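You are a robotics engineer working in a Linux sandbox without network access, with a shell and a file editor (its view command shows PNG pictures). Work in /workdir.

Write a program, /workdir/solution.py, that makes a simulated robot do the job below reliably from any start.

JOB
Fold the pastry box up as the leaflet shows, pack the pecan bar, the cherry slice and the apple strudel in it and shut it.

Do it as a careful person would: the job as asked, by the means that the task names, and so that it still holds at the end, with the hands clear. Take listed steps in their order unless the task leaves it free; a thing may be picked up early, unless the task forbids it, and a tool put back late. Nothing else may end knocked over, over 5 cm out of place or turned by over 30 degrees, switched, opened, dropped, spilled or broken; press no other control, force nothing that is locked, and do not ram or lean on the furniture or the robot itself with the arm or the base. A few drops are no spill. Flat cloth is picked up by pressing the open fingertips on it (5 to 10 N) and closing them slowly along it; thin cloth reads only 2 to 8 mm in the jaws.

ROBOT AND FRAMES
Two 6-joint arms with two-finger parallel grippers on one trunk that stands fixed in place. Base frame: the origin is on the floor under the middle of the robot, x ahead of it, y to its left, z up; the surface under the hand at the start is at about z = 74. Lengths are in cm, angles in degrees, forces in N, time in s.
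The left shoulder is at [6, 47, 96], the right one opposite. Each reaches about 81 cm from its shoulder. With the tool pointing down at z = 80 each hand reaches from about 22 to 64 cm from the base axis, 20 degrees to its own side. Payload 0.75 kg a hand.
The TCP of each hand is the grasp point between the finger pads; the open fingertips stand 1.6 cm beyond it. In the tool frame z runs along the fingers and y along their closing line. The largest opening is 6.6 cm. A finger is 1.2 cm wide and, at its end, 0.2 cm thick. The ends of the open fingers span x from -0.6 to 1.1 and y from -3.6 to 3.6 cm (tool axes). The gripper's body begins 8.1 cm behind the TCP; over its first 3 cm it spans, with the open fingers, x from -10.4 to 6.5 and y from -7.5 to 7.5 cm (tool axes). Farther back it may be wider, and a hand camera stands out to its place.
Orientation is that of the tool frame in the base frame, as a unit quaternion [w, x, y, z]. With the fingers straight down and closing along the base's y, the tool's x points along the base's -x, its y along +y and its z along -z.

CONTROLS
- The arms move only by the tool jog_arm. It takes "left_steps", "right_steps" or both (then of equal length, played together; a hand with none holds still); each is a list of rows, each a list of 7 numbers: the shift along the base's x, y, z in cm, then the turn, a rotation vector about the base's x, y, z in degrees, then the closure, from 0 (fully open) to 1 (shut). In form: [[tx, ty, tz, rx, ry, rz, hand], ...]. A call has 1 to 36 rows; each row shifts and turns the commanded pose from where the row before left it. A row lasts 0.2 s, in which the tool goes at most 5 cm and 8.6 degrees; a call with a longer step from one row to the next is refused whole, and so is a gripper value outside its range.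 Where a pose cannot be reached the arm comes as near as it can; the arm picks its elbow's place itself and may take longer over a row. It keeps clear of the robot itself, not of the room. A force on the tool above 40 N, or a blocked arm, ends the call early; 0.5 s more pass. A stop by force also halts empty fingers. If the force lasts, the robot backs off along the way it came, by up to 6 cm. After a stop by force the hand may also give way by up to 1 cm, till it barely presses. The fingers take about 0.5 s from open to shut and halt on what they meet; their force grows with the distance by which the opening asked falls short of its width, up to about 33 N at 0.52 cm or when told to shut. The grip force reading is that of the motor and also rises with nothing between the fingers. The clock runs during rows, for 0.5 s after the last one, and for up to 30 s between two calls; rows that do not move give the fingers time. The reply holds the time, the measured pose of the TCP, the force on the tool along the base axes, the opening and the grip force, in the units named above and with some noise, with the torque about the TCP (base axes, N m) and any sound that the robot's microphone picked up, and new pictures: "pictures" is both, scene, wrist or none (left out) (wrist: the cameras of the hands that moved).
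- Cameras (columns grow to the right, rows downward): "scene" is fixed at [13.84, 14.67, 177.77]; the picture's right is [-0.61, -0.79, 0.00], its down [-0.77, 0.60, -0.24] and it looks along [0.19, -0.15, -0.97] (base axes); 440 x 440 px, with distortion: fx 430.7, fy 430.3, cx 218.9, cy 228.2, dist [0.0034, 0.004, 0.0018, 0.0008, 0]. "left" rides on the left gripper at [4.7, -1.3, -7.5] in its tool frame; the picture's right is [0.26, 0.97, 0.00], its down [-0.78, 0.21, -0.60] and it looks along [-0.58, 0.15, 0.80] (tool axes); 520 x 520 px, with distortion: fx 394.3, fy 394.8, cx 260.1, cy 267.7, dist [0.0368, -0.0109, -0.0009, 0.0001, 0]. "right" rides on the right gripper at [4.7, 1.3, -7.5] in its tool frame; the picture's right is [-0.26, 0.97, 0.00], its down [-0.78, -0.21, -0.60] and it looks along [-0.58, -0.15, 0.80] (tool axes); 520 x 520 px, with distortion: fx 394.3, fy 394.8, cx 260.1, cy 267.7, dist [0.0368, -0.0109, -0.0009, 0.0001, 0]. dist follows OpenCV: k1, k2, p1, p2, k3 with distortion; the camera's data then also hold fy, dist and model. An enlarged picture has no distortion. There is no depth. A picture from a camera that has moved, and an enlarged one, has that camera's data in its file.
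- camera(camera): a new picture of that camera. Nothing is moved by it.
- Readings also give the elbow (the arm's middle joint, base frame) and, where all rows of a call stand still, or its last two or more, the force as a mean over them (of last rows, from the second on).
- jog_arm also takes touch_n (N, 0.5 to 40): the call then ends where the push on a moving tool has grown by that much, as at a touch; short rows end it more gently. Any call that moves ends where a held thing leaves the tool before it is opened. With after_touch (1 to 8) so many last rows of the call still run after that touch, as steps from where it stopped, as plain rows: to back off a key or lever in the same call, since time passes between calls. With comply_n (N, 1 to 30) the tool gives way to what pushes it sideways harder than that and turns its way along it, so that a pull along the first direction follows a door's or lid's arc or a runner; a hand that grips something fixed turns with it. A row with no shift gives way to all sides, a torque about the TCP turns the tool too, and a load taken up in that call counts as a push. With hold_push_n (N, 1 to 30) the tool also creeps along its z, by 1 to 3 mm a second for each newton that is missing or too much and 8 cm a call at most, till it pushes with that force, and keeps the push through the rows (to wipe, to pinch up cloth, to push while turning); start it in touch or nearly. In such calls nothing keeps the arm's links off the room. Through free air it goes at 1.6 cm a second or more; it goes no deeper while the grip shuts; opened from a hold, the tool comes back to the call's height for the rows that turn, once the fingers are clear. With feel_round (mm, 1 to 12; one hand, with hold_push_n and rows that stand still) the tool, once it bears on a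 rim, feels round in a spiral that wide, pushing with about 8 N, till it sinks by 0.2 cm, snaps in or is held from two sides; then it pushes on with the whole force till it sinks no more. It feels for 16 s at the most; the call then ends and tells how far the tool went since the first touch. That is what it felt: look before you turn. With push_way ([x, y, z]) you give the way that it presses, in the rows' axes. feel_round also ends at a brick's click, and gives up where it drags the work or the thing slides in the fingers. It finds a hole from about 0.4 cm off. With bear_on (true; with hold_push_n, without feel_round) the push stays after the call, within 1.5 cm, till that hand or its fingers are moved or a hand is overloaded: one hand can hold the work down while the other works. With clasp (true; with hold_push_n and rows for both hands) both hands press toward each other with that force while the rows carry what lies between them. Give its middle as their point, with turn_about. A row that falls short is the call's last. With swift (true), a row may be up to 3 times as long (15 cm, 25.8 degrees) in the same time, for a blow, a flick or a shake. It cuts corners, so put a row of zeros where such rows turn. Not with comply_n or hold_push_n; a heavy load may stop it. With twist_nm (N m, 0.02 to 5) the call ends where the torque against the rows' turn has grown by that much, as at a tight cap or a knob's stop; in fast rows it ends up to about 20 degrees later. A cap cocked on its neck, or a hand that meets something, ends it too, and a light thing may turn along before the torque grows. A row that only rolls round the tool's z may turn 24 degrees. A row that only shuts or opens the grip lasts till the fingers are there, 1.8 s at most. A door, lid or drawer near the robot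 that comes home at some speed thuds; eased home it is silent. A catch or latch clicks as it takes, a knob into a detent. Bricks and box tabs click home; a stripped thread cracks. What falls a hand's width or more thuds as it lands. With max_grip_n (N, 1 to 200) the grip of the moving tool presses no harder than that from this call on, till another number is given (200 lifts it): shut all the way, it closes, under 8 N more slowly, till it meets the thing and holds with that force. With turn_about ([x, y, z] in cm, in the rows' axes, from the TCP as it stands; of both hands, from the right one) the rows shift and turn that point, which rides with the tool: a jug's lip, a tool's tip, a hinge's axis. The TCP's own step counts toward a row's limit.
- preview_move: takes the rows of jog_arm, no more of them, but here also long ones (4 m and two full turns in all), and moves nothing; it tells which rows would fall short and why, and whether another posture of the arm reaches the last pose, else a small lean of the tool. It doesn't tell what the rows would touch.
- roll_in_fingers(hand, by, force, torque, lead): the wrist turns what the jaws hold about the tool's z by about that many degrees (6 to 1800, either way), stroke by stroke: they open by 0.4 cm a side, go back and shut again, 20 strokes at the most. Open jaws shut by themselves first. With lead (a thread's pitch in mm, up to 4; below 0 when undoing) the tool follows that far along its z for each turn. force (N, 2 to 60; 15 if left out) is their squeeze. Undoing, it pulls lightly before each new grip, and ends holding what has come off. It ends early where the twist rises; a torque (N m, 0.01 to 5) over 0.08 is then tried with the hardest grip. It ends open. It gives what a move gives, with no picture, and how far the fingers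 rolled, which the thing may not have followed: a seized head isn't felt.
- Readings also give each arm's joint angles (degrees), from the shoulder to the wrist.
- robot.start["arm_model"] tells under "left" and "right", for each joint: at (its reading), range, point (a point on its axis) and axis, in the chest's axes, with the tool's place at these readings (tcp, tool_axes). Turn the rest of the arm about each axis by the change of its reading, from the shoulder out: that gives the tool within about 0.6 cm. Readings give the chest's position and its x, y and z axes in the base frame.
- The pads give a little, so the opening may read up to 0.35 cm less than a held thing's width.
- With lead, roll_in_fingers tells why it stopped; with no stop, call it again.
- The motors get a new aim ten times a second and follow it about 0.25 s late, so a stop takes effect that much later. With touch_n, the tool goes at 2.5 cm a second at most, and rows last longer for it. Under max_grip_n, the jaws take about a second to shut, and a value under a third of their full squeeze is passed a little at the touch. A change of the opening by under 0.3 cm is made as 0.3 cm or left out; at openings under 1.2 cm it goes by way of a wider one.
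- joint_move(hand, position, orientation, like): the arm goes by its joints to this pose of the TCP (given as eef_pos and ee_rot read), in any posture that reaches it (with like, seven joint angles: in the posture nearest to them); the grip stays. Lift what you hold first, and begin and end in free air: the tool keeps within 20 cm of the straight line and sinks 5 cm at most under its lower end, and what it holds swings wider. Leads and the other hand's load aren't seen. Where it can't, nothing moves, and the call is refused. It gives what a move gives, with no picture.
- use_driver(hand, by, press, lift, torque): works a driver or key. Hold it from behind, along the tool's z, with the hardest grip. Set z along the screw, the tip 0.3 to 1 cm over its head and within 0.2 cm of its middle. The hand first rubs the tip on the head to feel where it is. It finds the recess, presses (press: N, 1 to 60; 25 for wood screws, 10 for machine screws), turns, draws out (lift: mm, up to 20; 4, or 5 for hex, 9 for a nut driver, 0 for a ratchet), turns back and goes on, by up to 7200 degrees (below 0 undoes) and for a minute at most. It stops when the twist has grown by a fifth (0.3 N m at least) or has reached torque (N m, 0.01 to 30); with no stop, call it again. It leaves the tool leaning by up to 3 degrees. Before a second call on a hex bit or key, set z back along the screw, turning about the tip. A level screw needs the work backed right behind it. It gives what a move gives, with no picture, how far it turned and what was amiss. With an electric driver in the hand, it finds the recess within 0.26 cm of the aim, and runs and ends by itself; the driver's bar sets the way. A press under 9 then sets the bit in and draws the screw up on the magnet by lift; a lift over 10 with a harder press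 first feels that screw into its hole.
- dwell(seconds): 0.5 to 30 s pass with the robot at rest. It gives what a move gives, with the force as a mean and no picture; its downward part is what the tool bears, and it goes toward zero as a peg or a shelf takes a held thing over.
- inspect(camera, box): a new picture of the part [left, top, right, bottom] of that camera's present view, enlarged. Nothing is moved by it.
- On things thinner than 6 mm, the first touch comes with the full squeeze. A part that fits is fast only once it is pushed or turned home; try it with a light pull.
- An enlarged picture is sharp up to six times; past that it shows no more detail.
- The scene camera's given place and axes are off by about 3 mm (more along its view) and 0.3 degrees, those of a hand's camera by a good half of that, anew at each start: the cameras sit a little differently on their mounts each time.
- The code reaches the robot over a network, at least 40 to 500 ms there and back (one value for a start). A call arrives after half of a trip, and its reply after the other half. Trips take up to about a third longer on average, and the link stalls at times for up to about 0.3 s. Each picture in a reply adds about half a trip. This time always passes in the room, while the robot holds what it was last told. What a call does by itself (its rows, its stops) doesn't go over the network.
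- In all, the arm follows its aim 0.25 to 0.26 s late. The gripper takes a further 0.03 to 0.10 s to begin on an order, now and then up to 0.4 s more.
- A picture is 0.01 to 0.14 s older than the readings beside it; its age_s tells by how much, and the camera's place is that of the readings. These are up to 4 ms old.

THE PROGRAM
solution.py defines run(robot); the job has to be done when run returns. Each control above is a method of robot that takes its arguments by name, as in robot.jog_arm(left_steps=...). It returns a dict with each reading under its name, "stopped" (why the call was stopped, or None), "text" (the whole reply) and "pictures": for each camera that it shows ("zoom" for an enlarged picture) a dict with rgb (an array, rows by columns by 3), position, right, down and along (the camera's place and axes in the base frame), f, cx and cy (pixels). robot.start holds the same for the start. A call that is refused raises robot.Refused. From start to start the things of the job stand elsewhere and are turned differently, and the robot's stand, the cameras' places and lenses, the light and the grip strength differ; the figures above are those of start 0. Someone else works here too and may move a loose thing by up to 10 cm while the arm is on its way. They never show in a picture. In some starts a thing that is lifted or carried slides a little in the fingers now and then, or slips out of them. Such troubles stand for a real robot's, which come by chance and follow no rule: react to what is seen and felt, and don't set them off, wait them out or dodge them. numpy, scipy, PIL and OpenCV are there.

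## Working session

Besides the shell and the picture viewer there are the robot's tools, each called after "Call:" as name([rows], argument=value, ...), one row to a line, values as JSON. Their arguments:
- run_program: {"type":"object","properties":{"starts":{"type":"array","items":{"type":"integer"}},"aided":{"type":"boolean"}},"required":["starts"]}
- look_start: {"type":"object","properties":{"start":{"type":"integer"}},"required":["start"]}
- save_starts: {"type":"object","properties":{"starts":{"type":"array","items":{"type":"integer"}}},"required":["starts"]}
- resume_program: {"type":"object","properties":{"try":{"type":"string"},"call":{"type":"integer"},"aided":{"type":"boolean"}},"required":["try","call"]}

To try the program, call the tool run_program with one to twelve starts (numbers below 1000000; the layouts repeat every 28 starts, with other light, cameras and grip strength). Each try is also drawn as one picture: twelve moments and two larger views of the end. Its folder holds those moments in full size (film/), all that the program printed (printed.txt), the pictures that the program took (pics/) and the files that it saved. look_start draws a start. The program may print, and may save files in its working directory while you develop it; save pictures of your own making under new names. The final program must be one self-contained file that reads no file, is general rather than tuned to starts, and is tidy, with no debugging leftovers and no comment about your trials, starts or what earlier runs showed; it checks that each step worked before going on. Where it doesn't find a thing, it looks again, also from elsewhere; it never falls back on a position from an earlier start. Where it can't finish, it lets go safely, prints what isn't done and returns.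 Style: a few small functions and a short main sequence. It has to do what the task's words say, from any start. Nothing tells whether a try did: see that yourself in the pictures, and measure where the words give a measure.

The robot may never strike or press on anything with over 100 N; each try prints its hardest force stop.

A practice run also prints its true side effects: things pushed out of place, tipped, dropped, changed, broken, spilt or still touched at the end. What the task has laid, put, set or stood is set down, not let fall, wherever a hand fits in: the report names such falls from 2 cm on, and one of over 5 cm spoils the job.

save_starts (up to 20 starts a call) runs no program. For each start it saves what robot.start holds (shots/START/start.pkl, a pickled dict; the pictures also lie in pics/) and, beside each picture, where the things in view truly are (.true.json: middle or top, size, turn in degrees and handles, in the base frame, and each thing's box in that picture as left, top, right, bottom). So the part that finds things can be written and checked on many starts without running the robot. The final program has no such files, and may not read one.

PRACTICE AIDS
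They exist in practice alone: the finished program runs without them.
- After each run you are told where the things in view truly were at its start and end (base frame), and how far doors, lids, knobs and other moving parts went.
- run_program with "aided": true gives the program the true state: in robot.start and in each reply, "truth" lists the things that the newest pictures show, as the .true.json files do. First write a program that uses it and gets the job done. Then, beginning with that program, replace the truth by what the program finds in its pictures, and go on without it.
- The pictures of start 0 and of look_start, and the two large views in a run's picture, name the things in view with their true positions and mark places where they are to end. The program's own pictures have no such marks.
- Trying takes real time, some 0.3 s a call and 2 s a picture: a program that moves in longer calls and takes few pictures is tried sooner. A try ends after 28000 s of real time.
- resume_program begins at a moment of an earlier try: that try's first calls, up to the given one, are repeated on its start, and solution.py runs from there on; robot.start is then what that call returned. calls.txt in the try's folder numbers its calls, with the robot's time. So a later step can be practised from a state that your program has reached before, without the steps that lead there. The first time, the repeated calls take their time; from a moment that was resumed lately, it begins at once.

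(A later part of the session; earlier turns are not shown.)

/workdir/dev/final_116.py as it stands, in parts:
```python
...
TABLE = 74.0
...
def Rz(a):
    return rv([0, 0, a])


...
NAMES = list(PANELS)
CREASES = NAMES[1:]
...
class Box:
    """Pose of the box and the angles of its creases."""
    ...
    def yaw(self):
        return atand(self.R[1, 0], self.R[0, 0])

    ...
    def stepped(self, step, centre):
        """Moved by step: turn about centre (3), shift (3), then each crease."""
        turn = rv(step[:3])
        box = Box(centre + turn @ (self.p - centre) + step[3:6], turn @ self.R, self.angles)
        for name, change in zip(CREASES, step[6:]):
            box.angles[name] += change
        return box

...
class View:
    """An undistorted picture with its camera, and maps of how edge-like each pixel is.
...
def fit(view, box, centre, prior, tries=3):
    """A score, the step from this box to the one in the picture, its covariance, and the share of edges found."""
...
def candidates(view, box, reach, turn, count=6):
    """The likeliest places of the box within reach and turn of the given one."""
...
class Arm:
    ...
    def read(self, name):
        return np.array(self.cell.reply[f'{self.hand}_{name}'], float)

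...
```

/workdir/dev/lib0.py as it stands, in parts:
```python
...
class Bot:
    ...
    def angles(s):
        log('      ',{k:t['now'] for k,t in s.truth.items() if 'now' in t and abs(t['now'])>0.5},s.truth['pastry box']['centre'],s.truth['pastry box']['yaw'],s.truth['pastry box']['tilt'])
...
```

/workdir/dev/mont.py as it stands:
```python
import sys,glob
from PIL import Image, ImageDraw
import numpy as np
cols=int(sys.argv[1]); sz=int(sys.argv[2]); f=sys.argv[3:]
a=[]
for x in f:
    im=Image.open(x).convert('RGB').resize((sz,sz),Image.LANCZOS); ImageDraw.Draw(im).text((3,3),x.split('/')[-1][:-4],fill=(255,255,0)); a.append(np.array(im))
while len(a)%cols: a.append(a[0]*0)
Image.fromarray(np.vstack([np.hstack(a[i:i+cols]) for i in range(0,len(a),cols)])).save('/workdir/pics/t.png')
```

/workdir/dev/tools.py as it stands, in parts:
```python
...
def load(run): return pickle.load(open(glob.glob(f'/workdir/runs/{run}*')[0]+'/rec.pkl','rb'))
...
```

View /workdir/runs/116_start140/film.png

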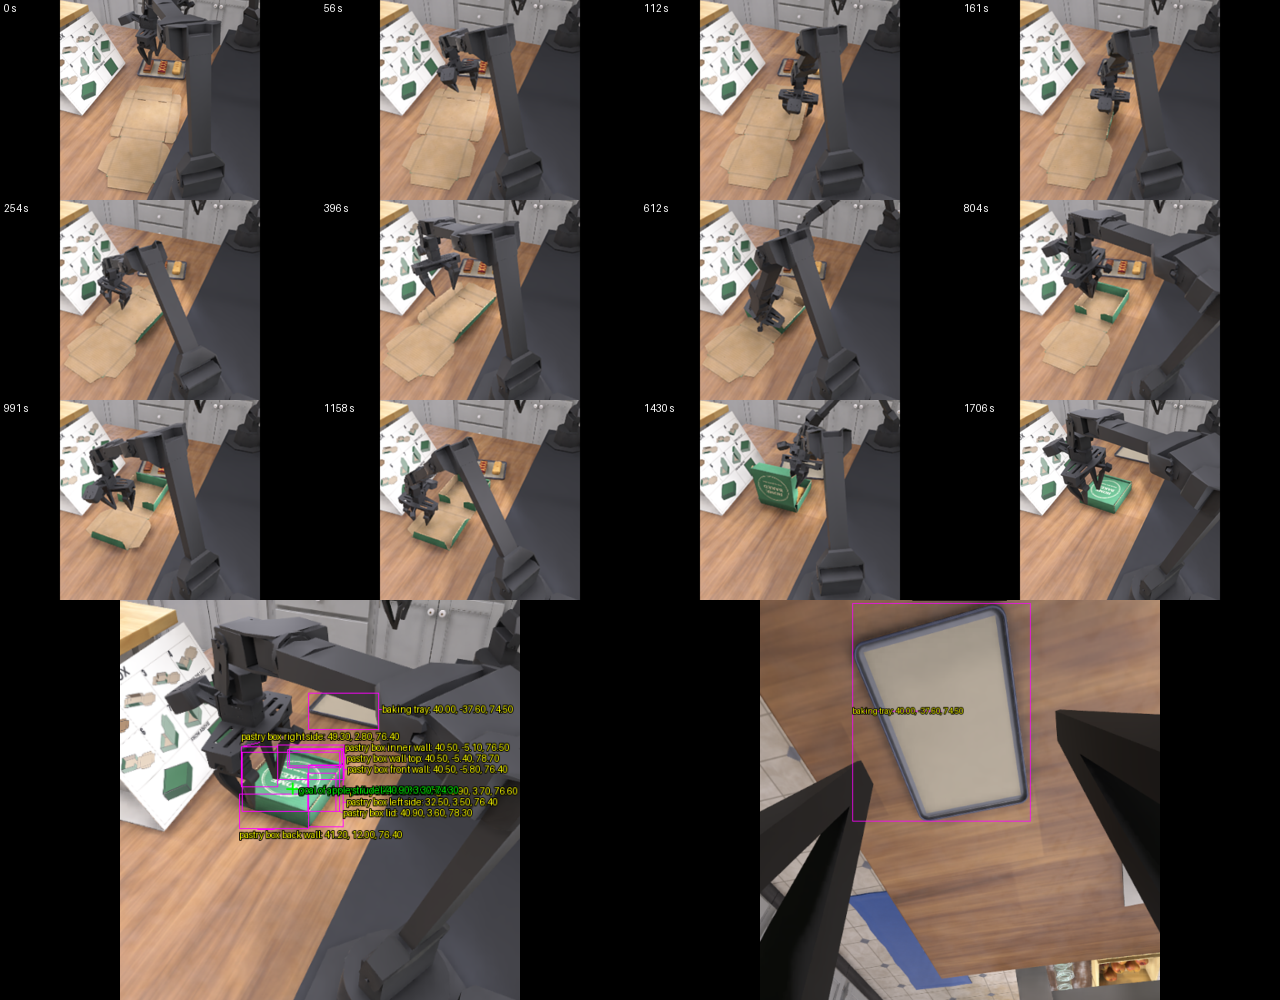

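```bash
cd /workdir/dev; cat src/30_arm.py; ls ../runs/116_start140/pics/*.png | tail -32 | xargs -n1 basename | tr '\n' ' '; python3 mont.py 6 260 $(ls ../runs/116_start140/pics/*.png | tail -24)
```

```text
# ---------------------------------------------------------------- the arms
OPEN = 6.6
FRICTION = np.array([0.08, 0.68, 0.38, 0.15, 0.2, 0.15])
GIVE = np.array([0.7, 0.19, 0.19, 0.9, 0.13, 2.0])


class Arm:
    """Moves one hand in true poses: makes up for its joints' offsets, sag and friction."""

    def __init__(self, cell, hand):
        self.cell, self.hand = cell, hand
        self.errors = np.zeros(12)
        self.grip = 0.0
        self.forget_aim()

    def read(self, name):
        return np.array(self.cell.reply[f'{self.hand}_{name}'], float)

    def read_pose(self):
        return self.read('eef_pos'), Rotation.from_quat(np.roll(self.read('ee_rot'), -1)).as_matrix()

    def read_joints(self):
        return ik(self.hand, *self.read_pose())

    def forget_aim(self):
        """After a stop the robot holds the hand where it is, by an aim that can only be guessed."""
        self.q, self.load, self.way, self.trim = self.read_joints(), np.zeros(3), np.zeros(6), np.zeros(6)
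        self.sent, self.guessed = self.aim(self.q), True

    def true(self, q):
        p, R = fk(self.hand, q + self.errors[:6])
        return p + self.errors[6:9], R

    def pose(self):
        return self.true(self.read_joints())

    def tip(self):
        """Where the point between the fingertips is, in the box's frame."""
        p, R = self.pose()
        return self.cell.in_box_frame(p + R @ fingertip())

    def goal(self):
        return self.true(self.q)

    def joints(self, p, R):
        return ik(self.hand, p - self.errors[6:9], R) - self.errors[:6]

    def leeway(self, *poses):
        return min(leeway(self.joints(*pose[:2])) for pose in poses)

    def aim(self, q):
        """The pose to ask for so that the joints come to rest at q, pushing with the load."""
        self.way = np.clip(self.way + (q - self.q) / 0.2, -1, 1)
        self.q = q
        elbow, _, tcp, _ = chain(self.hand, q)
        sag = np.zeros(6)
        sag[1:3] = -0.023 * np.hypot(*(tcp - SHOULDER[self.hand])[:2]), -0.012 * np.hypot(*(tcp - elbow)[:2])
        push = GIVE * (self.load @ jacobian(self.hand, q)[3:]) * 1.8 / np.pi if self.load.any() else 0
        return fk(self.hand, np.clip(q + sag + push + FRICTION * self.way + self.trim, *LIMITS.T))

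    def rows(self, q):
        p, R = self.aim(q)
        shift, spin = p - self.sent[0], rvec(R @ self.sent[1].T)
        n = int(max(np.linalg.norm(shift) / 4.9, np.linalg.norm(spin) / 8.5)) + 1
        self.sent = p, R
        return [[float(x) for x in (*shift / n, *spin / n, self.grip)]] * n

    def follow(self, poses, step=3.0, turn=6.0, rest=0, **options):
        """Straight through the poses; a pose may have a new opening as its third entry."""
        path, (p, R), grip = [], self.goal(), self.grip
        for pose in poses:
            shift, spin = pose[0] - p, rvec(pose[1] @ R.T)
            new_grip = float(np.clip(1 - pose[2] / OPEN, 0, 1)) if len(pose) > 2 else grip
            n = int(max(np.linalg.norm(shift) / step, np.linalg.norm(spin) / turn)) + 1
            path += [(self.joints(p + t * shift, rv(t * spin) @ R), grip + t * (new_grip - grip))
                     for t in np.arange(1, n + 1) / n]
            p, R, grip = pose[0], pose[1], new_grip
        return self.play(path + path[-1:] * rest, **options)

    def play(self, path, load=None, **options):
        """Runs (joints, grip) pairs while the load goes to a new one. Tells whether the arm got through."""
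        if min(leeway(q) for q, _ in path) < -1:
            raise Trouble(f'the {self.hand} hand cannot reach')
        loads = np.linspace(self.load, self.load if load is None else load, len(path) + 1)[1:]
        rows = []
        for (q, self.grip), self.load in zip(path, loads):
            rows += self.rows(q)
        for start in range(0, len(rows), 36):
            reply = self.cell.call('jog_arm', **{self.hand + '_steps': rows[start:start + 36]}, pictures='none', **options)
            self.cell.trace(self)  #dev
            if reply['stopped'] or 'out of reach' in reply['text']:
                self.forget_aim()
                if reply['stopped']:
                    self.other().recover()
                return False
        return True

    def shortfall(self, poses, load):
        """By how much the robot's body or its other arm would keep the hand from these poses and from pushing there."""
        probe = copy.copy(self)
        rows = [row for pose in poses for row in probe.rows(self.joints(*pose))]
        probe.load = load
        reply = self.cell.call('preview_move', **{self.hand + '_steps': rows + probe.rows(probe.q)})
        log('   room', reply['text'][:150])  #dev
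        gaps = [float(gap) for gap in re.findall(r'short by ([0-9.]+) cm', reply['text'])]
        return sum(gaps) + ('fall short' in reply['text'])

    def other(self):
        return self.cell.left if self.hand == 'right' else self.cell.right

    def recover(self):
        """A stop takes the aim from both arms: takes up this one's push again."""
        load = self.load
        self.forget_aim()
        if load.any():
            self.push(load)

    def move(self, p, R, **options):
        return self.follow([(p, R)], **options)

    def swing(self, p, R):
        """A long way through free air, the wrist going round the way that its joints allow."""
        self.wake()
        start, end = self.q, self.joints(p, R)
        p0 = self.goal()[0]
        n = int(max(np.linalg.norm(p - p0) / 3.2, np.abs(end - start)[[0, 3, 4, 5]].sum() / 7)) + 1
        path = []
        for t in np.arange(1, n + 1) / n:
            q = start + t * (end - start)
            straight = self.joints(p0 + t * (p - p0), self.true(q)[1])
            path.append((straight if leeway(straight) > 0 else q, self.grip))
        return self.play(path)

    def settle(self, within=0.15, tries=3):
        """Takes out what the hand is still off its goal, in free air."""
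        self.wake()
        for _ in range(tries):
            (p, R), (p0, R0) = self.pose(), self.goal()
            if np.linalg.norm(p - p0) < within and np.linalg.norm(rvec(R @ R0.T)) < 4 * within:
                break
            miss = self.q - self.read_joints()
            wrong = np.abs(miss) > 0.06
            self.trim = np.clip(self.trim + np.where(miss * self.way > 0.5 * np.abs(miss), miss, 0.4 * miss) * wrong, -1.5, 1.5)
            self.way = np.where(wrong, np.sign(miss), self.way)
            self.play([(self.q, self.grip)])

    def set_opening(self, opening, rest=2, **options):
        self.grip = float(np.clip(1 - opening / OPEN, 0, 1))
        return self.play([(self.q, self.grip)] * (1 + rest), **options)

    def push(self, load):
        """Stays where it is and pushes with this force."""
        return self.play([(self.q, self.grip)] * (1 + int(np.linalg.norm(load - self.load) / 4)), load=load)

    def firmer(self, force):
        """The load that brings the downward push that is felt nearer to this force."""
        down = 0.65 * (force - self.read('contact_force')[2]) - self.load[2]
        return np.array([*self.load[:2], -np.clip(down, force - 9, force + 12)])

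    def wake(self):
        """In free air, replaces an aim that is guessed, or that the robot has cut short, by a known one."""
        if not self.guessed and np.linalg.norm(self.pose()[0] - self.goal()[0]) < 1.2:
            return
        self.trim = np.zeros(6)
        p, R = self.aim(self.q)
        self.cell.call('joint_move', hand=self.hand, position=p.tolist(),
                       orientation=np.roll(Rotation.from_matrix(R).as_quat(), 1).tolist())
        self.sent, self.guessed = (p, R), False

    def view(self, held=None):
        """A new picture from this hand's camera, placed where the camera truly is. held: corners of what it holds."""
        picture = self.cell.call('camera', camera=self.hand)['pictures'][self.hand]
        (p0, R0), (p, R) = self.read_pose(), self.pose()
        eye = p + R @ (R0.T @ (picture['position'] - p0) + self.errors[9:])
        axes = R @ R0.T @ np.column_stack([picture['right'], picture['down'], picture['along']])
        fingers = [finger_corners(side, self.read('opening')) @ R.T + p for side in (-1, 1)]
        return View(picture, eye, axes, fingers + ([] if held is None else [held]))


class Cell:
    """The robot, and one estimate (a Kalman filter) of both arms' errors and the box's state."""
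    ERRORS = {'left': slice(0, 12), 'right': slice(12, 24)}
    BOX = 24

    def __init__(self, robot):
        self.robot, self.reply, self.clicks = robot, robot.start, 0
        self.wood = self.tray = None
        self.calls, self.truth, self.verbose, self.shots = 0, {}, 0, []  #dev
        self.take_truth()  #dev
        self.left, self.right = Arm(self, 'left'), Arm(self, 'right')
        self.box = Box([40, 12, TABLE], np.eye(3))
        arm = [1, 0.6, 0.6, 2.8, 2.5, 2.8, 0.6, 0.4, 0.3, 0.15, 0.15, 0.15]
        self.cov = np.diag(np.array(arm * 2 + [9, 9, 25] + [0.1] * len(CREASES)) ** 2)

    def call(self, name, **arguments):
        try:
            reply = getattr(self.robot, name)(**arguments)
        except self.robot.Refused as refusal:
            raise Trouble(f'{name} was refused: {refusal}')
        self.reply = {**self.reply, **reply}
        self.clicks += 'click' in reply['text']
        self.calls += 1; self.take_truth(); self.snap()  #dev
        return reply

    def doubt(self, shift=0.0, turn=0.0, **creases):
        """Notes that the box may have been moved, and its creases bent, by about so much."""
        spread = [shift, shift, turn] + [creases.get(name.replace(' ', '_'), 0) for name in CREASES]
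        self.cov[self.BOX:, self.BOX:] += np.diag(np.square(spread))

    def expect(self, name, angle, spread):
        """Notes where a crease should be now."""
        i = self.BOX + 3 + CREASES.index(name)
        self.cov[i] = self.cov[:, i] = 0
        self.box.angles[name], self.cov[i, i] = angle, spread ** 2

    def spread(self, name):
        return np.sqrt(self.cov.diagonal()[self.BOX + 3 + CREASES.index(name)])

    def look(self, arm, maybe=(), reach=0, turn=0, held=None):
        """Fits the box to a picture from the hand's camera. Tells whether it was found there.

        maybe lists other angles that its creases may have. With reach and turn it is sought
        that far from where it was thought to be."""
        view = arm.view(held)
        p, R = arm.pose()
        cov, found = self.cov.copy(), []
        if reach:
            place = slice(self.BOX, self.BOX + 3)
            cov[place] = cov[:, place] = 0
            cov[place, place] = np.diag(np.square([2.5, 2.5, 6]))
        places = candidates(view, self.box, reach, turn) if reach else [self.box]
        for box in [place.bent(angles) for place in places for angles in ({}, *maybe)]:
            A = np.zeros((6 + len(CREASES), len(cov)))
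            A[:6, self.ERRORS[arm.hand]] = -np.hstack(
                [jacobian(arm.hand, arm.read_joints()), np.eye(6)[:, 3:], np.vstack([0 * R, R])])
            A[3:5, self.BOX:self.BOX + 2] = np.eye(2)
            A[:6, self.BOX + 2] = [*UP, *np.cross(UP, p - box.p) * np.pi / 180]
            A[6:, self.BOX + 3:] = np.eye(len(CREASES))
            prior = A @ cov @ A.T + np.diag(np.square([0.25] * 3 + [0.06] * 3 + [0.3] * len(CREASES)))
            found.append((*fit(view, box, p, prior), box, A, prior))
        _, step, posterior, quality, box, A, prior = max(found, key=lambda f: f[0])
        self.shot(view, box.stepped(step, p), quality)  #dev
        if quality < 0.38:
            log('   look FAILED', round(quality, 2), view.scores)  #dev
            return False
        self.box, self.cov = box, cov
        gain = self.cov @ A.T @ np.linalg.inv(prior)
        change = gain @ step
        self.cov = self.cov - gain @ (prior - posterior) @ gain.T
        for other in (self.left, self.right):
            other.errors += change[self.ERRORS[other.hand]]
        x, y, yaw, *angles = change[self.BOX:]
        self.box = self.box.stepped(np.array([0, 0, yaw, x, y, 0, *angles]), self.box.p)
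        self.compare(f'look{len(self.shots) - 1} q={quality:.2f} {round(_)} {view.scores} step {step[:6].round(1)}')  #dev
        return True

    def at(self, *xyz):
        return self.box.point(xyz)

    def in_box_frame(self, point):
        return (point - self.box.p) @ self.box.R


764_left.png 790_left.png 794_right.png 796_right.png 798_right.png 801_right.png 806_right.png 818_right.png 820_right.png 825_right.png 830_right.png 841_right.png 843_right.png 845_right.png 848_right.png 854_right.png 864_right.png 867_left.png 870_right.png 880_left.png 916_left.png 918_left.png 921_left.png 923_left.png 927_right.png 937_left.png 940_right.png 944_left.png 947_right.png 961_left.png 969_left.png 996_left.png 
```

View /workdir/pics/t.png

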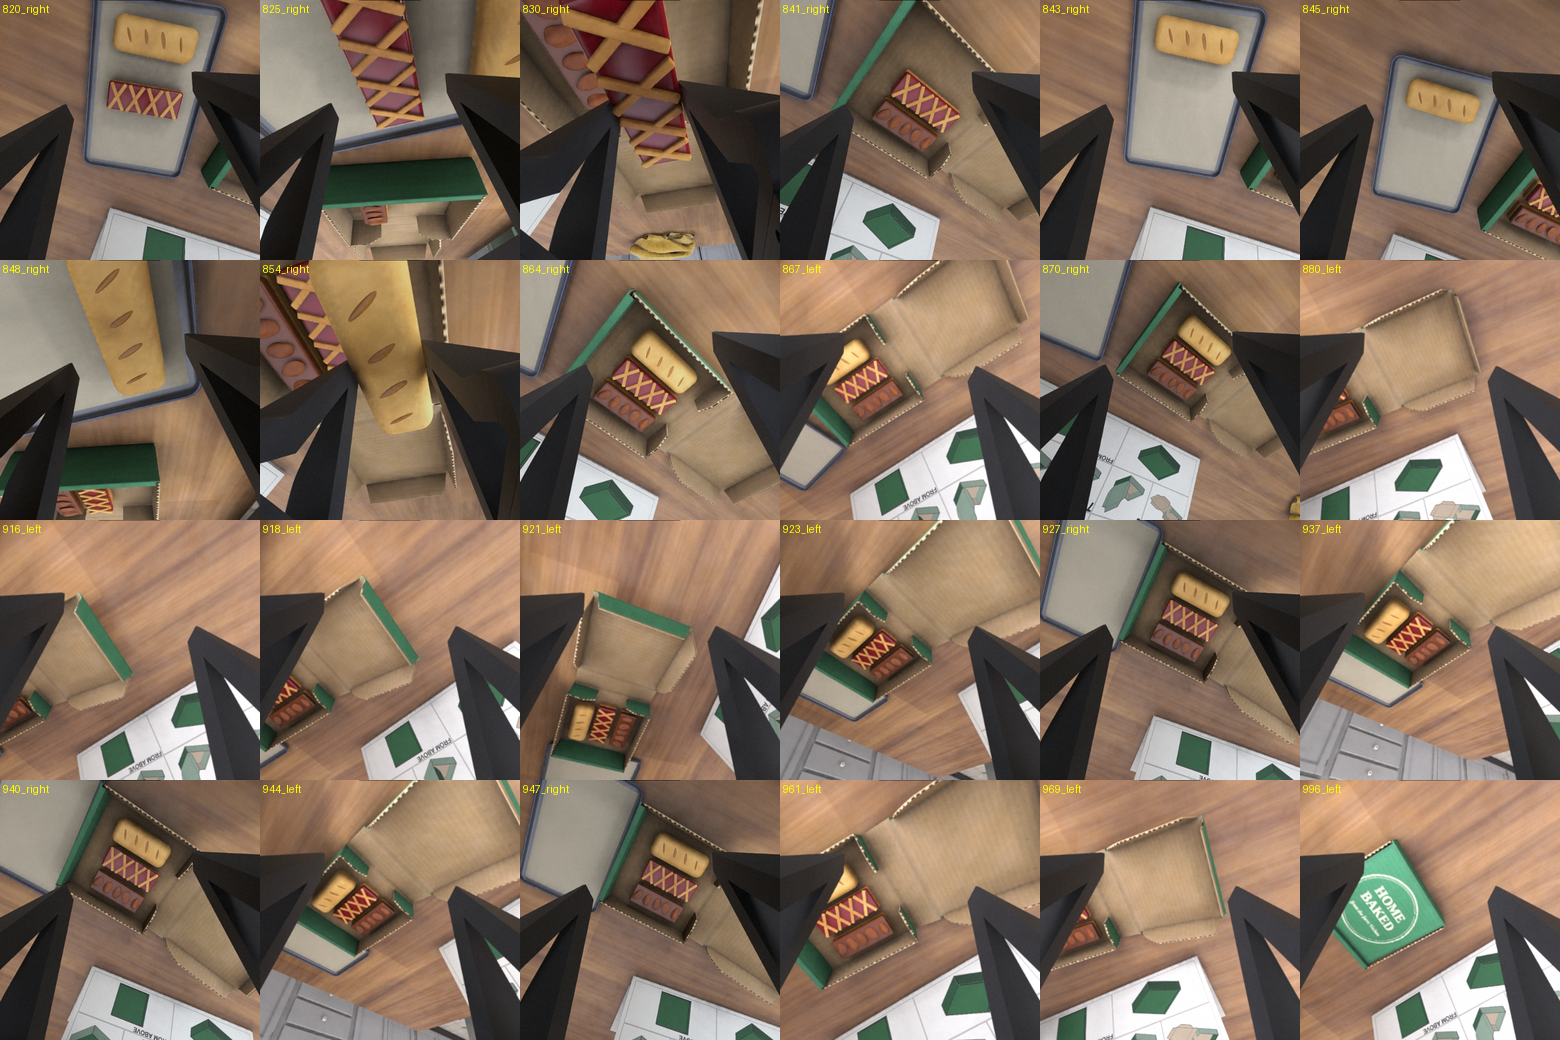

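```bash
cd /workdir/dev; ls ../runs/116_start140/film; sed -n '800,875p' ../runs/116_start140/calls.txt | tr '\n' ';'; cat ../runs/116_start140/pics/880_left.json; cat src/90_dev.py; cat mall.py; cat m2.py
```

```text
00_0s.png
01_56s.png
02_112s.png
03_161s.png
04_254s.png
05_396s.png
06_612s.png
07_804s.png
08_991s.png
09_1158s.png
10_1430s.png
11_1706s.png
800 1365.7 s jog_arm;801 1367.7 s jog_arm;802 1369.0 s jog_arm;803 1369.1 s camera;804 1372.3 s jog_arm;805 1375.1 s jog_arm;806 1375.2 s camera;807 1379.9 s jog_arm;808 1382.7 s jog_arm;809 1382.7 s camera;810 1389.5 s jog_arm;811 1394.7 s jog_arm;812 1396.3 s jog_arm;813 1397.1 s jog_arm;814 1397.8 s jog_arm;815 1399.0 s jog_arm;816 1399.8 s jog_arm;817 1401.3 s jog_arm;818 1403.5 s jog_arm;819 1403.6 s camera;820 1411.7 s jog_arm;821 1413.7 s jog_arm;822 1416.2 s jog_arm;823 1418.0 s jog_arm;824 1418.8 s jog_arm;825 1419.6 s jog_arm;826 1423.1 s jog_arm;827 1429.7 s jog_arm;828 1431.1 s jog_arm;829 1431.8 s jog_arm;830 1433.0 s jog_arm;831 1440.8 s jog_arm;832 1441.8 s jog_arm;833 1442.7 s jog_arm;834 1450.5 s jog_arm;835 1453.3 s jog_arm;836 1457.1 s jog_arm;837 1458.8 s jog_arm;838 1459.8 s jog_arm;839 1460.8 s jog_arm;840 1462.9 s jog_arm;841 1465.0 s jog_arm;842 1466.9 s jog_arm;843 1468.5 s jog_arm;844 1469.9 s jog_arm;845 1471.5 s jog_arm;846 1473.7 s jog_arm;847 1476.5 s jog_arm;848 1479.8 s jog_arm;849 1481.0 s jog_arm;850 1483.6 s jog_arm;851 1488.3 s jog_arm;852 1494.1 s jog_arm;853 1495.7 s jog_arm;854 1495.8 s camera;855 1498.7 s jog_arm;856 1498.8 s camera;857 1512.7 s jog_arm;858 1512.8 s camera;859 1527.4 s jog_arm;860 1527.5 s camera;861 1532.2 s jog_arm;862 1534.6 s jog_arm;863 1536.2 s jog_arm;864 1536.2 s camera;865 1538.9 s jog_arm;866 1540.1 s jog_arm;867 1541.8 s jog_arm;868 1542.8 s jog_arm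;869 1543.6 s jog_arm;870 1544.8 s jog_arm;871 1546.3 s jog_arm;872 1549.1 s jog_arm;873 1552.1 s jog_arm;874 1552.1 s camera;875 1557.1 s jog_arm;{"position": [33.82, 25.98, 111.29], "right": [0.367, 0.9299, 0.0238], "down": [0.8584, -0.3483, 0.3766], "along": [0.3584, -0.1177, -0.9261], "f": 394.3, "cx": 260.1, "cy": 267.7, "fy": 394.8, "dist": [0.0368, -0.0109, -0.0009, 0.0001, 0], "model": "radial", "age_s": 0.076}TN={'front':'front wall','top':'wall top','inner':'inner wall','back':'back wall','lid':'lid','flap':'lid flap','left':'left side','right':'right side','left wing':'left lid wing','right wing':'right lid wing'}
SHORT={n:''.join(w[0] for w in n.split()).upper() if ' ' in n else n for n in NAMES}
def take_truth(s):
    for t in s.reply.get('truth') or []: s.truth[t['name'].replace('pastry box ','')]=t
def true_angles(s): return {n:s.truth[TN.get(n,n)]['now'] for n in CREASES if TN.get(n,n) in s.truth}
LAST={}
def moved(t,every):
    now=np.array([*t['centre'][:2],t['yaw']/3])
    if not every and np.abs(now-LAST.get('@',0)).max()<0.45: return ''
    LAST['@']=now; return f" @{t['centre'][0]},{t['centre'][1]},{t['yaw']:.0f}"
def state(s,every=False):
    try: return state0(s,every)
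    finally: LAST.update(true_angles(s))
def state0(s,every):
    t=s.truth.get('pastry box')
    return (' '.join(f'{SHORT[n]}={a:.1f}' for n,a in true_angles(s).items() if abs(a)>2.5 and (every or abs(a-LAST.get(n,0))>0.25))+moved(t,every)+(f" z{t['centre'][2]} tilt{t['tilt']}" if t['tilt'] or t['centre'][2]>74.25 else '')) if t else ''
def trace(s,arm,force=False):
    r=s.reply; extra=[l[:160] for l in r['text'].split('\n') if not any(l.startswith(k) for k in ('stops so','time_s','left_','right_','chest','left joints','right joints','pictures','truth'))]
    if s.verbose or force or extra or r['stopped']:
        (p,R),(p0,R0)=arm.pose(),arm.goal(); B=s.box.R
        v=lambda a,n:','.join(f'{x:.{n}f}' for x in a)
        log(f"{s.calls}{arm.hand[0]}",v(B.T@(p+R@fingertip()-s.box.p),1),'e'+v(B.T@(p-p0),1),'F'+v(B.T@arm.read('contact_force'),0),*(['M'+v(B.T@arm.read('torque'),1),'r'+v(B.T@rvec(R@R0.T),1)] if s.verbose>1 else []),f"w{arm.read('opening'):.2f}/{arm.read('grip_force'):.0f}",NOTE.pop() if NOTE else '',state(s),(r['stopped'] or '')[:90],*extra)
NOTE=[]
def compare(s,tag):
    ta=true_angles(s); t=s.truth.get('pastry box'); yaw=atand(s.box.R[1,0],s.box.R[0,0])
    log(f'{s.calls:3d}  ',tag,('err '+str(np.array([*(s.box.p[:2]-t['centre'][:2]),yaw-t['yaw']]).round(1))) if t else f'box {s.box.p[:2]} {yaw:.1f}',' '.join(f"{SHORT[n]}={a:.0f}±{s.spread(n):.0f}"+(f'({ta[n]:.0f})' if n in ta else '') for n,a in s.box.angles.items() if n!='base' and (s.spread(n)>1.5 or abs(a-ta.get(n,0))>1.5)))
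def overlay(v,box,col=(0,0,255)):
    im=v.rgb.copy(); uv=v.linearised(box,box.p)[0]
    for (x,y) in uv: cv2.circle(im,(int(x*4+.5),int(y*4+.5)),4,col,-1,cv2.LINE_AA,2)
    return im
def shot(s,view,box,quality):
    n=len(s.shots); s.shots.append(s.calls)
    cv2.imwrite(f'fit_{s.calls:04d}.jpg',overlay(view,box)[...,::-1])
def snapshot(s):
    d={k:v for k,v in s.__dict__.items() if k not in('robot','reply','left','right','box')}
    d['box']=(s.box.p,s.box.R,s.box.angles)
    for h in('left','right'): d[h]={k:v for k,v in getattr(s,h).__dict__.items() if k!='cell'}
    return d
def mark(s,name):
    log(f'==== {name} call {s.calls} t={s.reply["time_s"]}',state(s,True)); pickle.dump(snapshot(s),open(f'ck_{name}.pkl','wb'))
SNAPS={}
REPLIES={}
def snap(s):
    SNAPS[s.calls]=pickle.dumps(snapshot(s))
    REPLIES[s.calls]={**{k:v for k,v in s.reply.items() if k not in ('pictures','text','arm_model')},'sent':{h:getattr(s,h).sent for h in ('left','right')}}
def restore(s,d):
    s.box=Box(*d.pop('box'))
    for h in('left','right'): getattr(s,h).__dict__.update(d.pop(h))
    s.__dict__.update(d); s.take_truth()
def zoom(s,P=None,half=14):
    p=s.reply['pictures'].get('scene') if 0 else getattr(s,'scene_cam',None)
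    if p is None:
        p=s.call('camera',camera='scene')['pictures']['scene']; p=s.scene_cam={k:v for k,v in p.items() if k!='rgb'}
    P=s.at(0,0,2) if P is None else P
    Q=(P-p['position'])@np.column_stack([p['right'],p['down'],p['along']]); u=p['f']*Q[:2]/Q[2]+[p['cx'],p['cy']]
    w=half*p['f']/Q[2]; u=np.clip(u,w,440-w)
    r=s.call('inspect',camera='scene',box=[int(x) for x in (u[0]-w,u[1]-w,u[0]+w,u[1]+w)])
    cv2.imwrite(f'fit_{s.calls:04d}.jpg',r['pictures']['zoom']['rgb'][...,::-1])
for f in (snap,take_truth,trace,compare,shot,mark,zoom): setattr(Cell,f.__name__,f)
class HOOK:
    cell=None
    def pastry(name,view,middle,yaw):
        t=HOOK.cell.truth.get(name); im=view.rgb.copy()
        cv2.polylines(im,[np.int32(view.pixels(middle+np.array([(1.95,5,0),(1.95,-5,0),(-1.95,-5,0),(-1.95,5,0)])@Rz(yaw).T))],True,(0,0,255))
        cv2.imwrite(f'fit_{HOOK.cell.calls:04d}.jpg',im[...,::-1])
        return t and f"err {(middle-t['centre'])[:2].round(1)} {(yaw-t['yaw']+90)%180-90:.0f} z{t['centre'][2]} tilt{t['tilt']}"
def run(robot):
    cell=HOOK.cell=Cell(robot)
    if 'RESUME' in globals():
        import base64; restore(cell,pickle.loads(base64.b64decode(RESUME)))
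    try: main(cell)
    except Exception: log(traceback.format_exc()[-900:])
    pickle.dump(SNAPS,open('snaps.pkl','wb')); pickle.dump(REPLIES,open('replies.pkl','wb'))
    log('==== end call',cell.calls,'t',cell.reply['time_s'],state(cell,True))
def Rx(a): return rv([a,0,0])
def main(cell):
    cell.verbose=1
    for i,(step,_,creases) in enumerate(STEPS):
        if i<getattr(cell,'stage',0): continue
        trouble=attempt(cell,step,creases)
        if trouble: log('==== GAVE UP',trouble); break
        cell.stage=i+1; cell.mark(step.__name__)
    cell.call('dwell',seconds=10); cell.call('camera',camera='scene')
def main(cell):
    cell.verbose=1
    i=cell.stage; step,_,creases=STEPS[i]
    try: step(cell)
    except Trouble as e: log('==== TROUBLE',e,traceback.format_exc()[-500:])
    cell.mark(step.__name__)
```

```bash
cd /workdir/dev; R=../runs/116_start140; python3 mont.py 3 520 $R/film/10_1430s.png $R/pics/870_right.png $R/pics/880_left.png $R/pics/916_left.png $R/pics/921_left.png $R/pics/927_right.png; for f in 880_left 916_left 918_left 921_left 927_right; do cut -c1-40 $R/pics/$f.json; echo; done
```

```text
{"position": [33.82, 25.98, 111.29], "ri

{"position": [33.41, 16.54, 110.67], "ri

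{"position": [33.64, 12.36, 110.61], "ri

{"position": [38.78, 15.26, 110.41], "ri

{"position": [32.83, -23.46, 110.73], "r
```

View /workdir/pics/t.png

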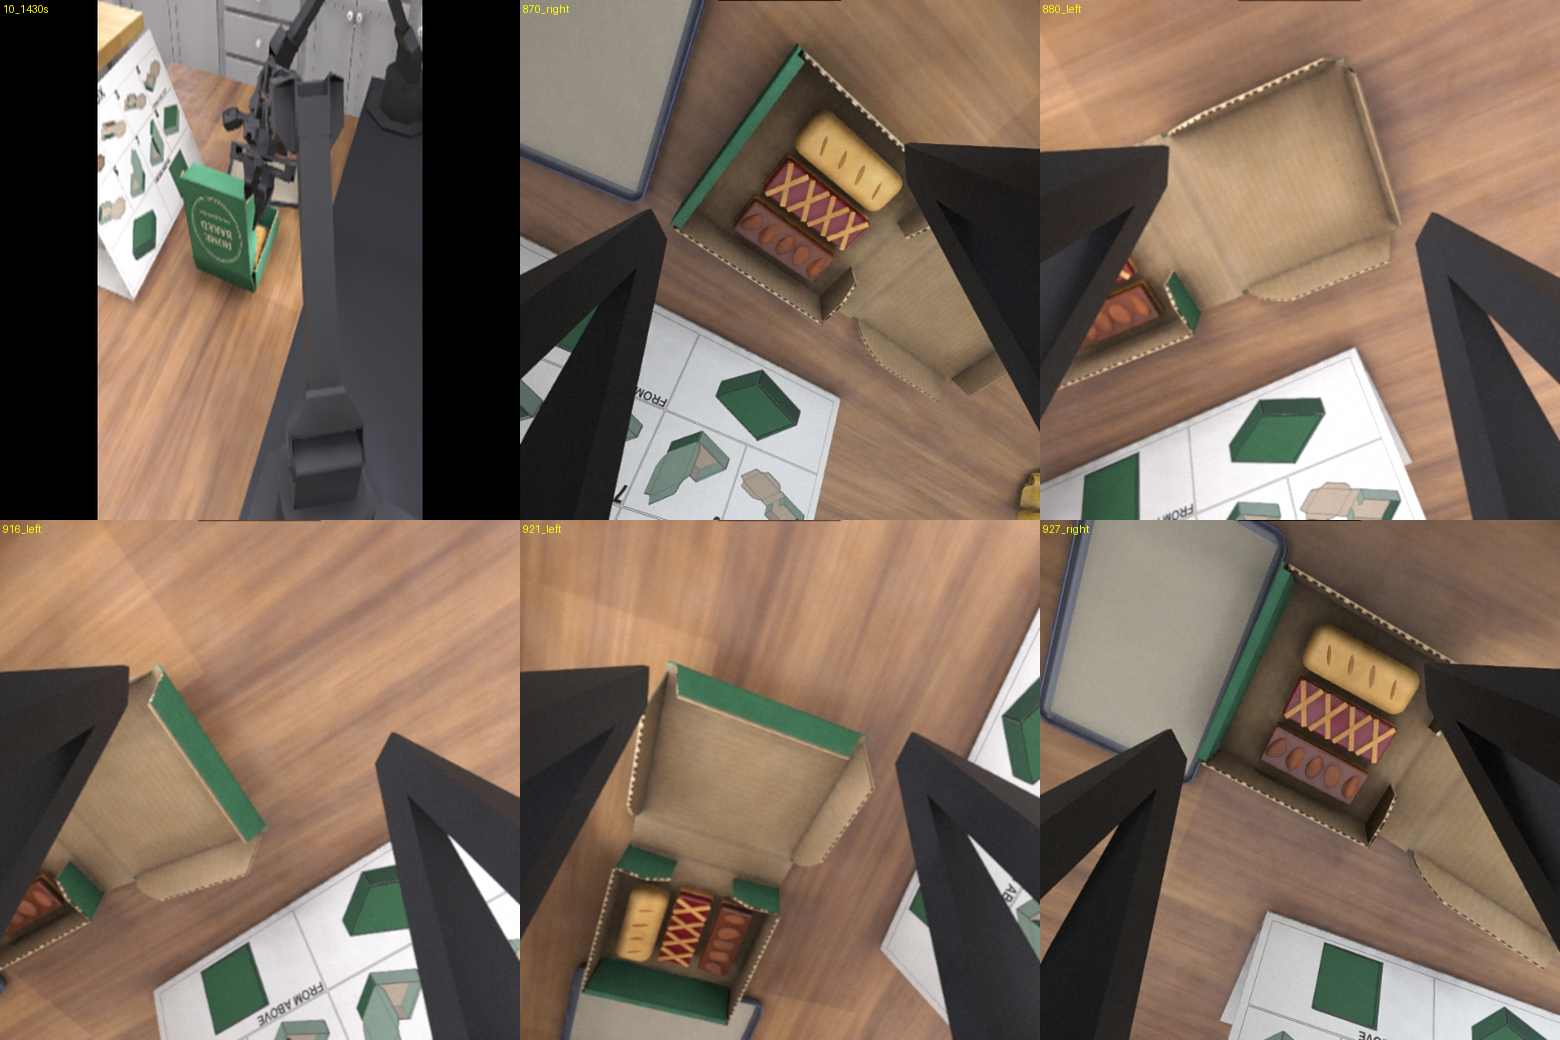

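```bash
cd /workdir/dev; for d in ../runs/114_start* ../runs/097_start*; do echo -n "$(basename $d) "; grep -h '==== raised' $d/log.txt | grep -o 'back=[0-9.-]*\| lid=[0-9.-]*\|flap=[0-9.-]*\|@.*' | tr '\n' ' '; echo; done; awk '/==== pack_pastries/,0' ../runs/114_start124/log.txt | cut -c1-190 | sed -n 1,62p
```

```text
114_start124 back=17.8  lid=5.1 flap=93.4 @40.1,7.6,-7 
114_start125 back=16.3  lid=10.6 flap=92.4 @40.7,8.9,-11 
114_start126 back=16.3  lid=5.7 flap=94.1 @41.8,2.3,1 
114_start127 back=15.9  lid=-2.8 flap=92.3 @40.3,3.1,-2 
114_start128 back=17.7  lid=-2.7 flap=93.9 @41.1,2.7,2 
114_start129 back=17.8  lid=8.7 flap=92.4 @42.2,3.1,1 
114_start130 back=15.1  lid=14.8 flap=92.9 @41.3,2.2,2 
114_start131 back=16.5  lid=9.4 flap=93.2 @41.8,8.7,-10 
114_start132 back=15.8  lid=9.2 flap=92.6 @42.1,2.5,2 
114_start133 back=16.5  lid=6.2 flap=93.2 @42.4,2.2,-1 
114_start134 back=16.8  lid=6.6 flap=92.9 @42.6,2.4,0 
114_start135 back=18.3  lid=5.9 flap=92.0 @42.1,2.0,1 
097_start29 back=15.5  lid=7.8 flap=92.5 @44.4,5.6,-7 
097_start32 back=16.1  lid=8.7 flap=92.5 @45.1,5.5,-2 
097_start35 
097_start40 back=17.8  lid=6.2 flap=91.1 @41.3,9.3,-8 
097_start45 back=17.7  lid=13.0 flap=92.6 @41.1,3.9,0 
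097_start47 back=15.6  lid=12.1 flap=91.7 @41.5,10.3,-12 
097_start49 back=16.4  lid=6.3 flap=93.9 @41.9,2.8,-1 
097_start50 back=15.8  lid=6.2 flap=91.4 @41.6,4.3,0 
097_start51 back=17.3  lid=9.6 flap=92.0 @45.1,4.6,-3 
097_start53 back=16.0  lid=7.4 flap=93.6 @40.2,4.4,0 
097_start54 back=16.3  lid=7.1 flap=89.7 @41.6,2.5,0 
097_start55 back=15.4  lid=11.1 flap=92.5 @41.5,2.5,2 
==== pack_pastries call 817 t=1440.0 front=89.4 top=86.6 inner=92.4 flap=93.4 left=89.0 LFE=89.6 LBE=92.7 LW=87.6 right=89.0 RFE=89.6 RBE=93.2 RW=68.5 @40.2,7.6,-7
818r -5.2,-42.3,26.3 e-0.0,0.1,-0.1 F7,5,1 w6.60/0   
819l -4.5,11.3,27.1 e0.1,0.1,-0.3 F-9,7,-4 w6.57/0   
820   look59 q=0.60 280 [103, 105, 97, 98] step [-0.1 -0.1  0.   0.1 -0.   0. ] err [-0.1 -0.2 -0.1] top=89±1(87) inner=90±1(92) flap=95±0(93)
821l -13.8,25.1,26.2 e-0.0,-0.0,-0.2 F7,-2,2 w6.57/0   
822r -4.9,-10.9,24.7 e0.1,-0.1,-0.3 F-7,-16,-5 w6.60/0   
823   look60 q=0.59 234 [176, 176, 176, 176] step [ 0.1 -0.1 -0.1  0.   0.1  0. ] err [-0.1 -0.2 -0.2] top=89±1(87) inner=90±1(92) flap=95±0(93)
824r 0.2,-8.5,12.9 e0.1,-0.2,-0.0 F7,7,-3 w6.60/0   
825r 0.1,-8.6,12.9 e0.1,-0.3,-0.1 F3,3,-4 w0.21/0   
826r -0.0,-8.5,6.0 e-0.0,-0.2,0.0 F-1,1,4 w0.21/0   
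827r -0.1,-8.5,4.9 e-0.1,-0.2,-0.1 F-1,-2,5 w0.21/0   
828r -0.0,-8.6,4.8 e-0.0,-0.3,-0.2 F0,-0,19 w0.03/0   
829l -5.1,22.0,27.1 e0.1,0.0,-0.2 F-8,3,-3 w6.57/0   
830   look61 q=0.63 224 [224, 223, 223, 224] step [-0.1 -0.1  0.   0.  -0.   0. ] err [-0.1 -0.2 -0.2] top=89±1(87) inner=90±1(92) flap=95±0(93)
831l -8.0,22.5,9.4 e0.3,0.1,1.8 F1,-0,4 w6.57/0   
832l -8.1,22.6,7.5 e-0.1,0.2,-0.1 F1,-0,3 w6.57/0   
833l -8.3,22.7,7.2 e-0.2,0.3,-0.4 F-0,0,1 w3.58/0   
834l -8.3,22.6,1.6 e-0.2,0.2,-0.2 F-5,-0,4 w3.58/0   
835l -7.9,22.6,1.7 e0.2,0.2,-0.1 F-5,-1,4 w3.58/0   
836l -8.2,22.4,1.8 e-0.1,-0.0,-0.0 F-0,-0,0 w3.58/0   
837l -8.1,22.3,1.8 e-0.1,-0.1,0.0 F-5,1,4 w3.58/0   
838l -8.0,22.2,1.9 e0.0,-0.2,0.1 F-0,1,3 w0.23/11  LW=85.2 
839l -8.1,9.7,13.7 e0.0,0.5,-0.0 F-6,9,-1 w0.23/11  front=90.0 lid=5.1 LFE=90.4 LW=85.5 RFE=90.4 z74.4 tilt1 
840l -8.1,9.6,13.7 e0.0,0.4,-0.0 F-1,1,0 w4.03/0  front=89.4 back=17.8 LFE=89.6 RFE=89.6 
841l -8.1,9.6,13.7 e0.0,0.4,-0.0 F-1,1,-0 w4.03/0   
842l -8.1,9.3,17.5 e0.0,0.1,-0.1 F1,-1,-5 w4.03/0   
==== raised call 842 t=1504.2 front=89.4 top=86.6 inner=92.4 back=17.8 lid=5.1 flap=93.4 left=89.0 LFE=89.6 LBE=92.7 LW=85.5 right=89.0 RFE=89.6 RBE=93.2 RW=68.5 @40.1,7.6,-7
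843l 7.2,36.1,18.2 e0.1,-0.1,0.1 F2,1,3 w4.03/0   
844l 7.2,36.1,18.1 e0.1,-0.1,0.1 F-1,-2,3 w6.60/0   
845l 7.1,13.7,12.9 e-0.0,6.4,4.3 F2,0,-6 w6.60/0  lid=6.2 
846l 7.4,8.4,8.5 e0.3,0.9,0.1 F1,4,-5 w6.60/0  back=90.7 lid=13.5 
847l 6.2,6.4,9.1 e0.5,0.5,0.3 F-11,7,2 w5.08/1  lid=15.5 RW=97.6 
848l 6.3,5.6,8.6 e0.5,0.8,0.3 F-12,8,4 w5.12/2  lid=25.7 RW=96.5 
849l 6.2,5.3,8.5 e0.5,0.5,0.2 F11,2,4 w5.10/2  lid=29.8 RW=97.2 
850l 6.2,5.2,8.4 e0.5,0.4,0.1 F8,4,4 w5.10/1  lid=30.7 
851l 6.3,4.9,8.1 e0.5,0.9,0.2 F-11,7,3 w5.12/1  lid=36.2 RW=94.7 
852l 6.3,4.8,8.0 e0.5,0.8,0.1 F-9,8,4 w5.11/2  lid=37.9 RW=94.4 
853l 6.3,4.8,8.0 e0.5,0.7,0.1 F1,7,5 w5.11/2   
854l 6.3,4.6,7.8 e0.5,0.6,-0.1 F0,5,5 w5.08/1  lid=41.0 RW=95.4 
855l 6.4,4.4,7.4 e0.5,1.2,-0.1 F6,3,4 w5.13/2  lid=47.7 RW=87.6 
856l 6.4,4.2,7.2 e0.5,1.0,-0.3 F5,4,4 w5.10/2  lid=52.6 RW=86.5 
857l 6.8,3.5,7.3 e0.3,0.9,-0.3 F15,-2,-4 w5.82/0  lid=59.2 RBE=95.0 
858l 6.4,2.5,7.6 e0.1,0.5,-0.2 F12,-2,-3 w4.93/0  lid=65.9 
859l 4.8,0.6,7.2 e0.0,0.4,-0.2 F8,-2,-5 w2.44/0  lid=73.9 
860r -0.0,-8.2,5.1 e-0.0,-0.3,-0.3 F-6,-8,17 w1.05/0  lid=72.2 flap=101.3 
861l 4.3,-0.5,6.7 e0.4,0.7,0.1 F4,1,5 w0.45/0  front=90.2 lid=78.9 flap=108.2 LFE=90.3 RFE=90.3 
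862r -0.0,-8.1,5.3 e-0.0,-0.2,-0.2 F-6,-8,3 w1.18/0  lid=79.5 flap=112.7 RBE=93.6 
863r 0.1,-9.6,6.5 e0.0,-0.2,-0.4 F6,8,-6 w1.23/0  front=89.3 lid=80.2 flap=95.6 LFE=89.6 RFE=89.6 
864l 3.6,-3.0,4.6 e-0.3,0.1,-0.6 F-7,4,6 w0.26/0  lid=91.6 flap=93.4 right=89.4 RW=87.6 
865r 0.1,-16.0,13.2 e0.1,-0.2,-0.2 F6,8,-5 w1.23/0   
866l 3.7,-3.1,4.7 e-0.2,0.0,-0.5 F-4,2,-1 w0.26/0   
867l 3.8,-3.2,19.1 e-0.1,-0.1,-0.1 F0,-1,-6 w0.26/0   
868r -5.4,-42.5,26.1 e-0.1,-0.1,-0.3 F1,0,-6 w1.23/0   
869l -4.6,11.1,27.4 e-0.1,-0.1,0.1 F8,-6,-1 w0.26/0  left=89.5 LBE=93.1 LW=87.6 
870l -4.6,11.1,27.4 e-0.0,-0.1,0.1 F-0,-0,0 w6.57/0   
871   look62 q=0.59 116 [88, 84, 115, 69] step [-0.   0.  -0.5  0.1 -0.2  0. ] err [-0.  -0.3 -0.6] top=89±1(87) inner=90±1(92) back=87±1(91) lid=94±1(92) flap=90±5(93) LW=90±5(88) RW=90±5(8
872l -14.1,25.0,26.4 e-0.0,-0.1,0.0 F6,-2,3 w6.57/0   
873r -4.9,-10.9,24.6 e0.0,0.0,-0.4 F-3,-6,-0 w1.23/0   
874r -4.9,-10.8,24.6 e0.1,0.1,-0.4 F-2,-7,-1 w6.57/0   
875   look63 q=0.63 192 [172, 174, 174, 174] step [-0.1 -0.   0.   0.   0.  -0. ] err [-0.  -0.2 -0.6] top=89±1(87) inner=90±1(92) back=89±1(91) flap=90±5(93) RW=90±5(88)
876r -5.0,-42.3,26.3 e0.0,0.0,-0.1 F7,5,2 w6.57/0   
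==== shut_box call 876 t=1589.1 front=89.4 top=86.6 inner=92.5 back=90.6 lid=91.6 flap=93.4 left=89.5 LFE=89.6 LBE=93.1 LW=87.6 right=89.5 RFE=89.6 RBE=93.5 RW=87.6 @40.2,7.5,-7
```

```bash
cd /workdir/dev; cat > e23.py <<'E'
import glob,json,sys,numpy as np,cv2
g={}; exec(open('final_116.py').read(),g); globals().update(g)
from PIL import Image
def view(f):
    j=json.load(open(f+'.json')); j['rgb']=np.array(Image.open(f+'.png').convert('RGB'))
    eye=np.array(j['position']); axes=np.column_stack([j['right'],j['down'],j['along']])
    return View(j,eye,axes,[])
A={n:0. for n in NAMES}
A.update({n:89.6 for n in CREASES if n not in('back','lid')}); A.update({'top':87,'inner':92,'left back ear':94,'right back ear':94,'left wing':86,'right wing':65,'flap':91})
def go(f,x,y,yaw,backs=(0,8,16,24)):
    v=view(f); best=[]
    for back in backs:
      for b in candidates(v,Box([x,y,TABLE],Rz(yaw),{**A,'back':back}),8,20,3):
        prior=np.diag(np.square([3,3,5,2,2,1]+[4 if n in('back','flap','right wing','left wing') else 2 if n=='lid' or 'back ear' in n else .3 for n in CREASES]))
        s,step,cov,q=fit(v,b,v.eye,prior); best.append((s,q,b.stepped(step,v.eye)))
    s,q,b=max(best,key=lambda t:t[0])
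    print(f.split('/')[-1],round(s),round(q,2),b.p.round(1),round(b.yaw()),{k:round(b.angles[k],1) for k in('back','lid','flap','left wing','right wing')},flush=True)
if __name__=='__main__':
    from multiprocessing import Pool
    R='../runs/116_start140/pics/'
    with Pool(4) as p: p.starmap(go,[(R+'880_left',41,4,0),(R+'916_left',40,-12,0),(R+'921_left',40,-12,0),(R+'923_left',40,-12,0),(R+'937_left',40,-12,0),(R+'961_left',40,4,0),(R+'969_left',40,4,0)])
E
time python3 e23.py
```

```text
880_left 222 0.49 [40.3  1.3 75.1] 1 {'back': np.float64(0.1), 'lid': np.float64(0.6), 'flap': np.float64(93.3), 'left wing': np.float64(85.2), 'right wing': np.float64(67.2)}
923_left 262 0.5 [ 38.4 -21.2  74.7] -3 {'back': np.float64(16.4), 'lid': np.float64(0.5), 'flap': np.float64(91.4), 'left wing': np.float64(83.4), 'right wing': np.float64(65.4)}
916_left 156 0.47 [ 38.3 -21.6  75.3] -3 {'back': np.float64(17.6), 'lid': np.float64(-1.0), 'flap': np.float64(87.7), 'left wing': np.float64(87.0), 'right wing': np.float64(64.9)}
921_left 330 0.57 [ 38.1 -21.2  75.3] -4 {'back': np.float64(16.3), 'lid': np.float64(0.4), 'flap': np.float64(87.4), 'left wing': np.float64(83.8), 'right wing': np.float64(66.1)}
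961_left 219 0.48 [40.4  2.3 74.7] -2 {'back': np.float64(12.6), 'lid': np.float64(1.3), 'flap': np.float64(91.0), 'left wing': np.float64(85.0), 'right wing': np.float64(64.6)}
937_left 225 0.5 [ 38.5 -21.2  74.8] -3 {'back': np.float64(14.3), 'lid': np.float64(1.1), 'flap': np.float64(91.0), 'left wing': np.float64(83.2), 'right wing': np.float64(63.5)}
969_left 222 0.49 [40.4  1.9 75.1] -2 {'back': np.float64(18.9), 'lid': np.float64(-0.8), 'flap': np.float64(85.3), 'left wing': np.float64(85.1), 'right wing': np.float64(66.5)}
real	0m34.529s
user	1m6.130s
sys	0m0.745s
```

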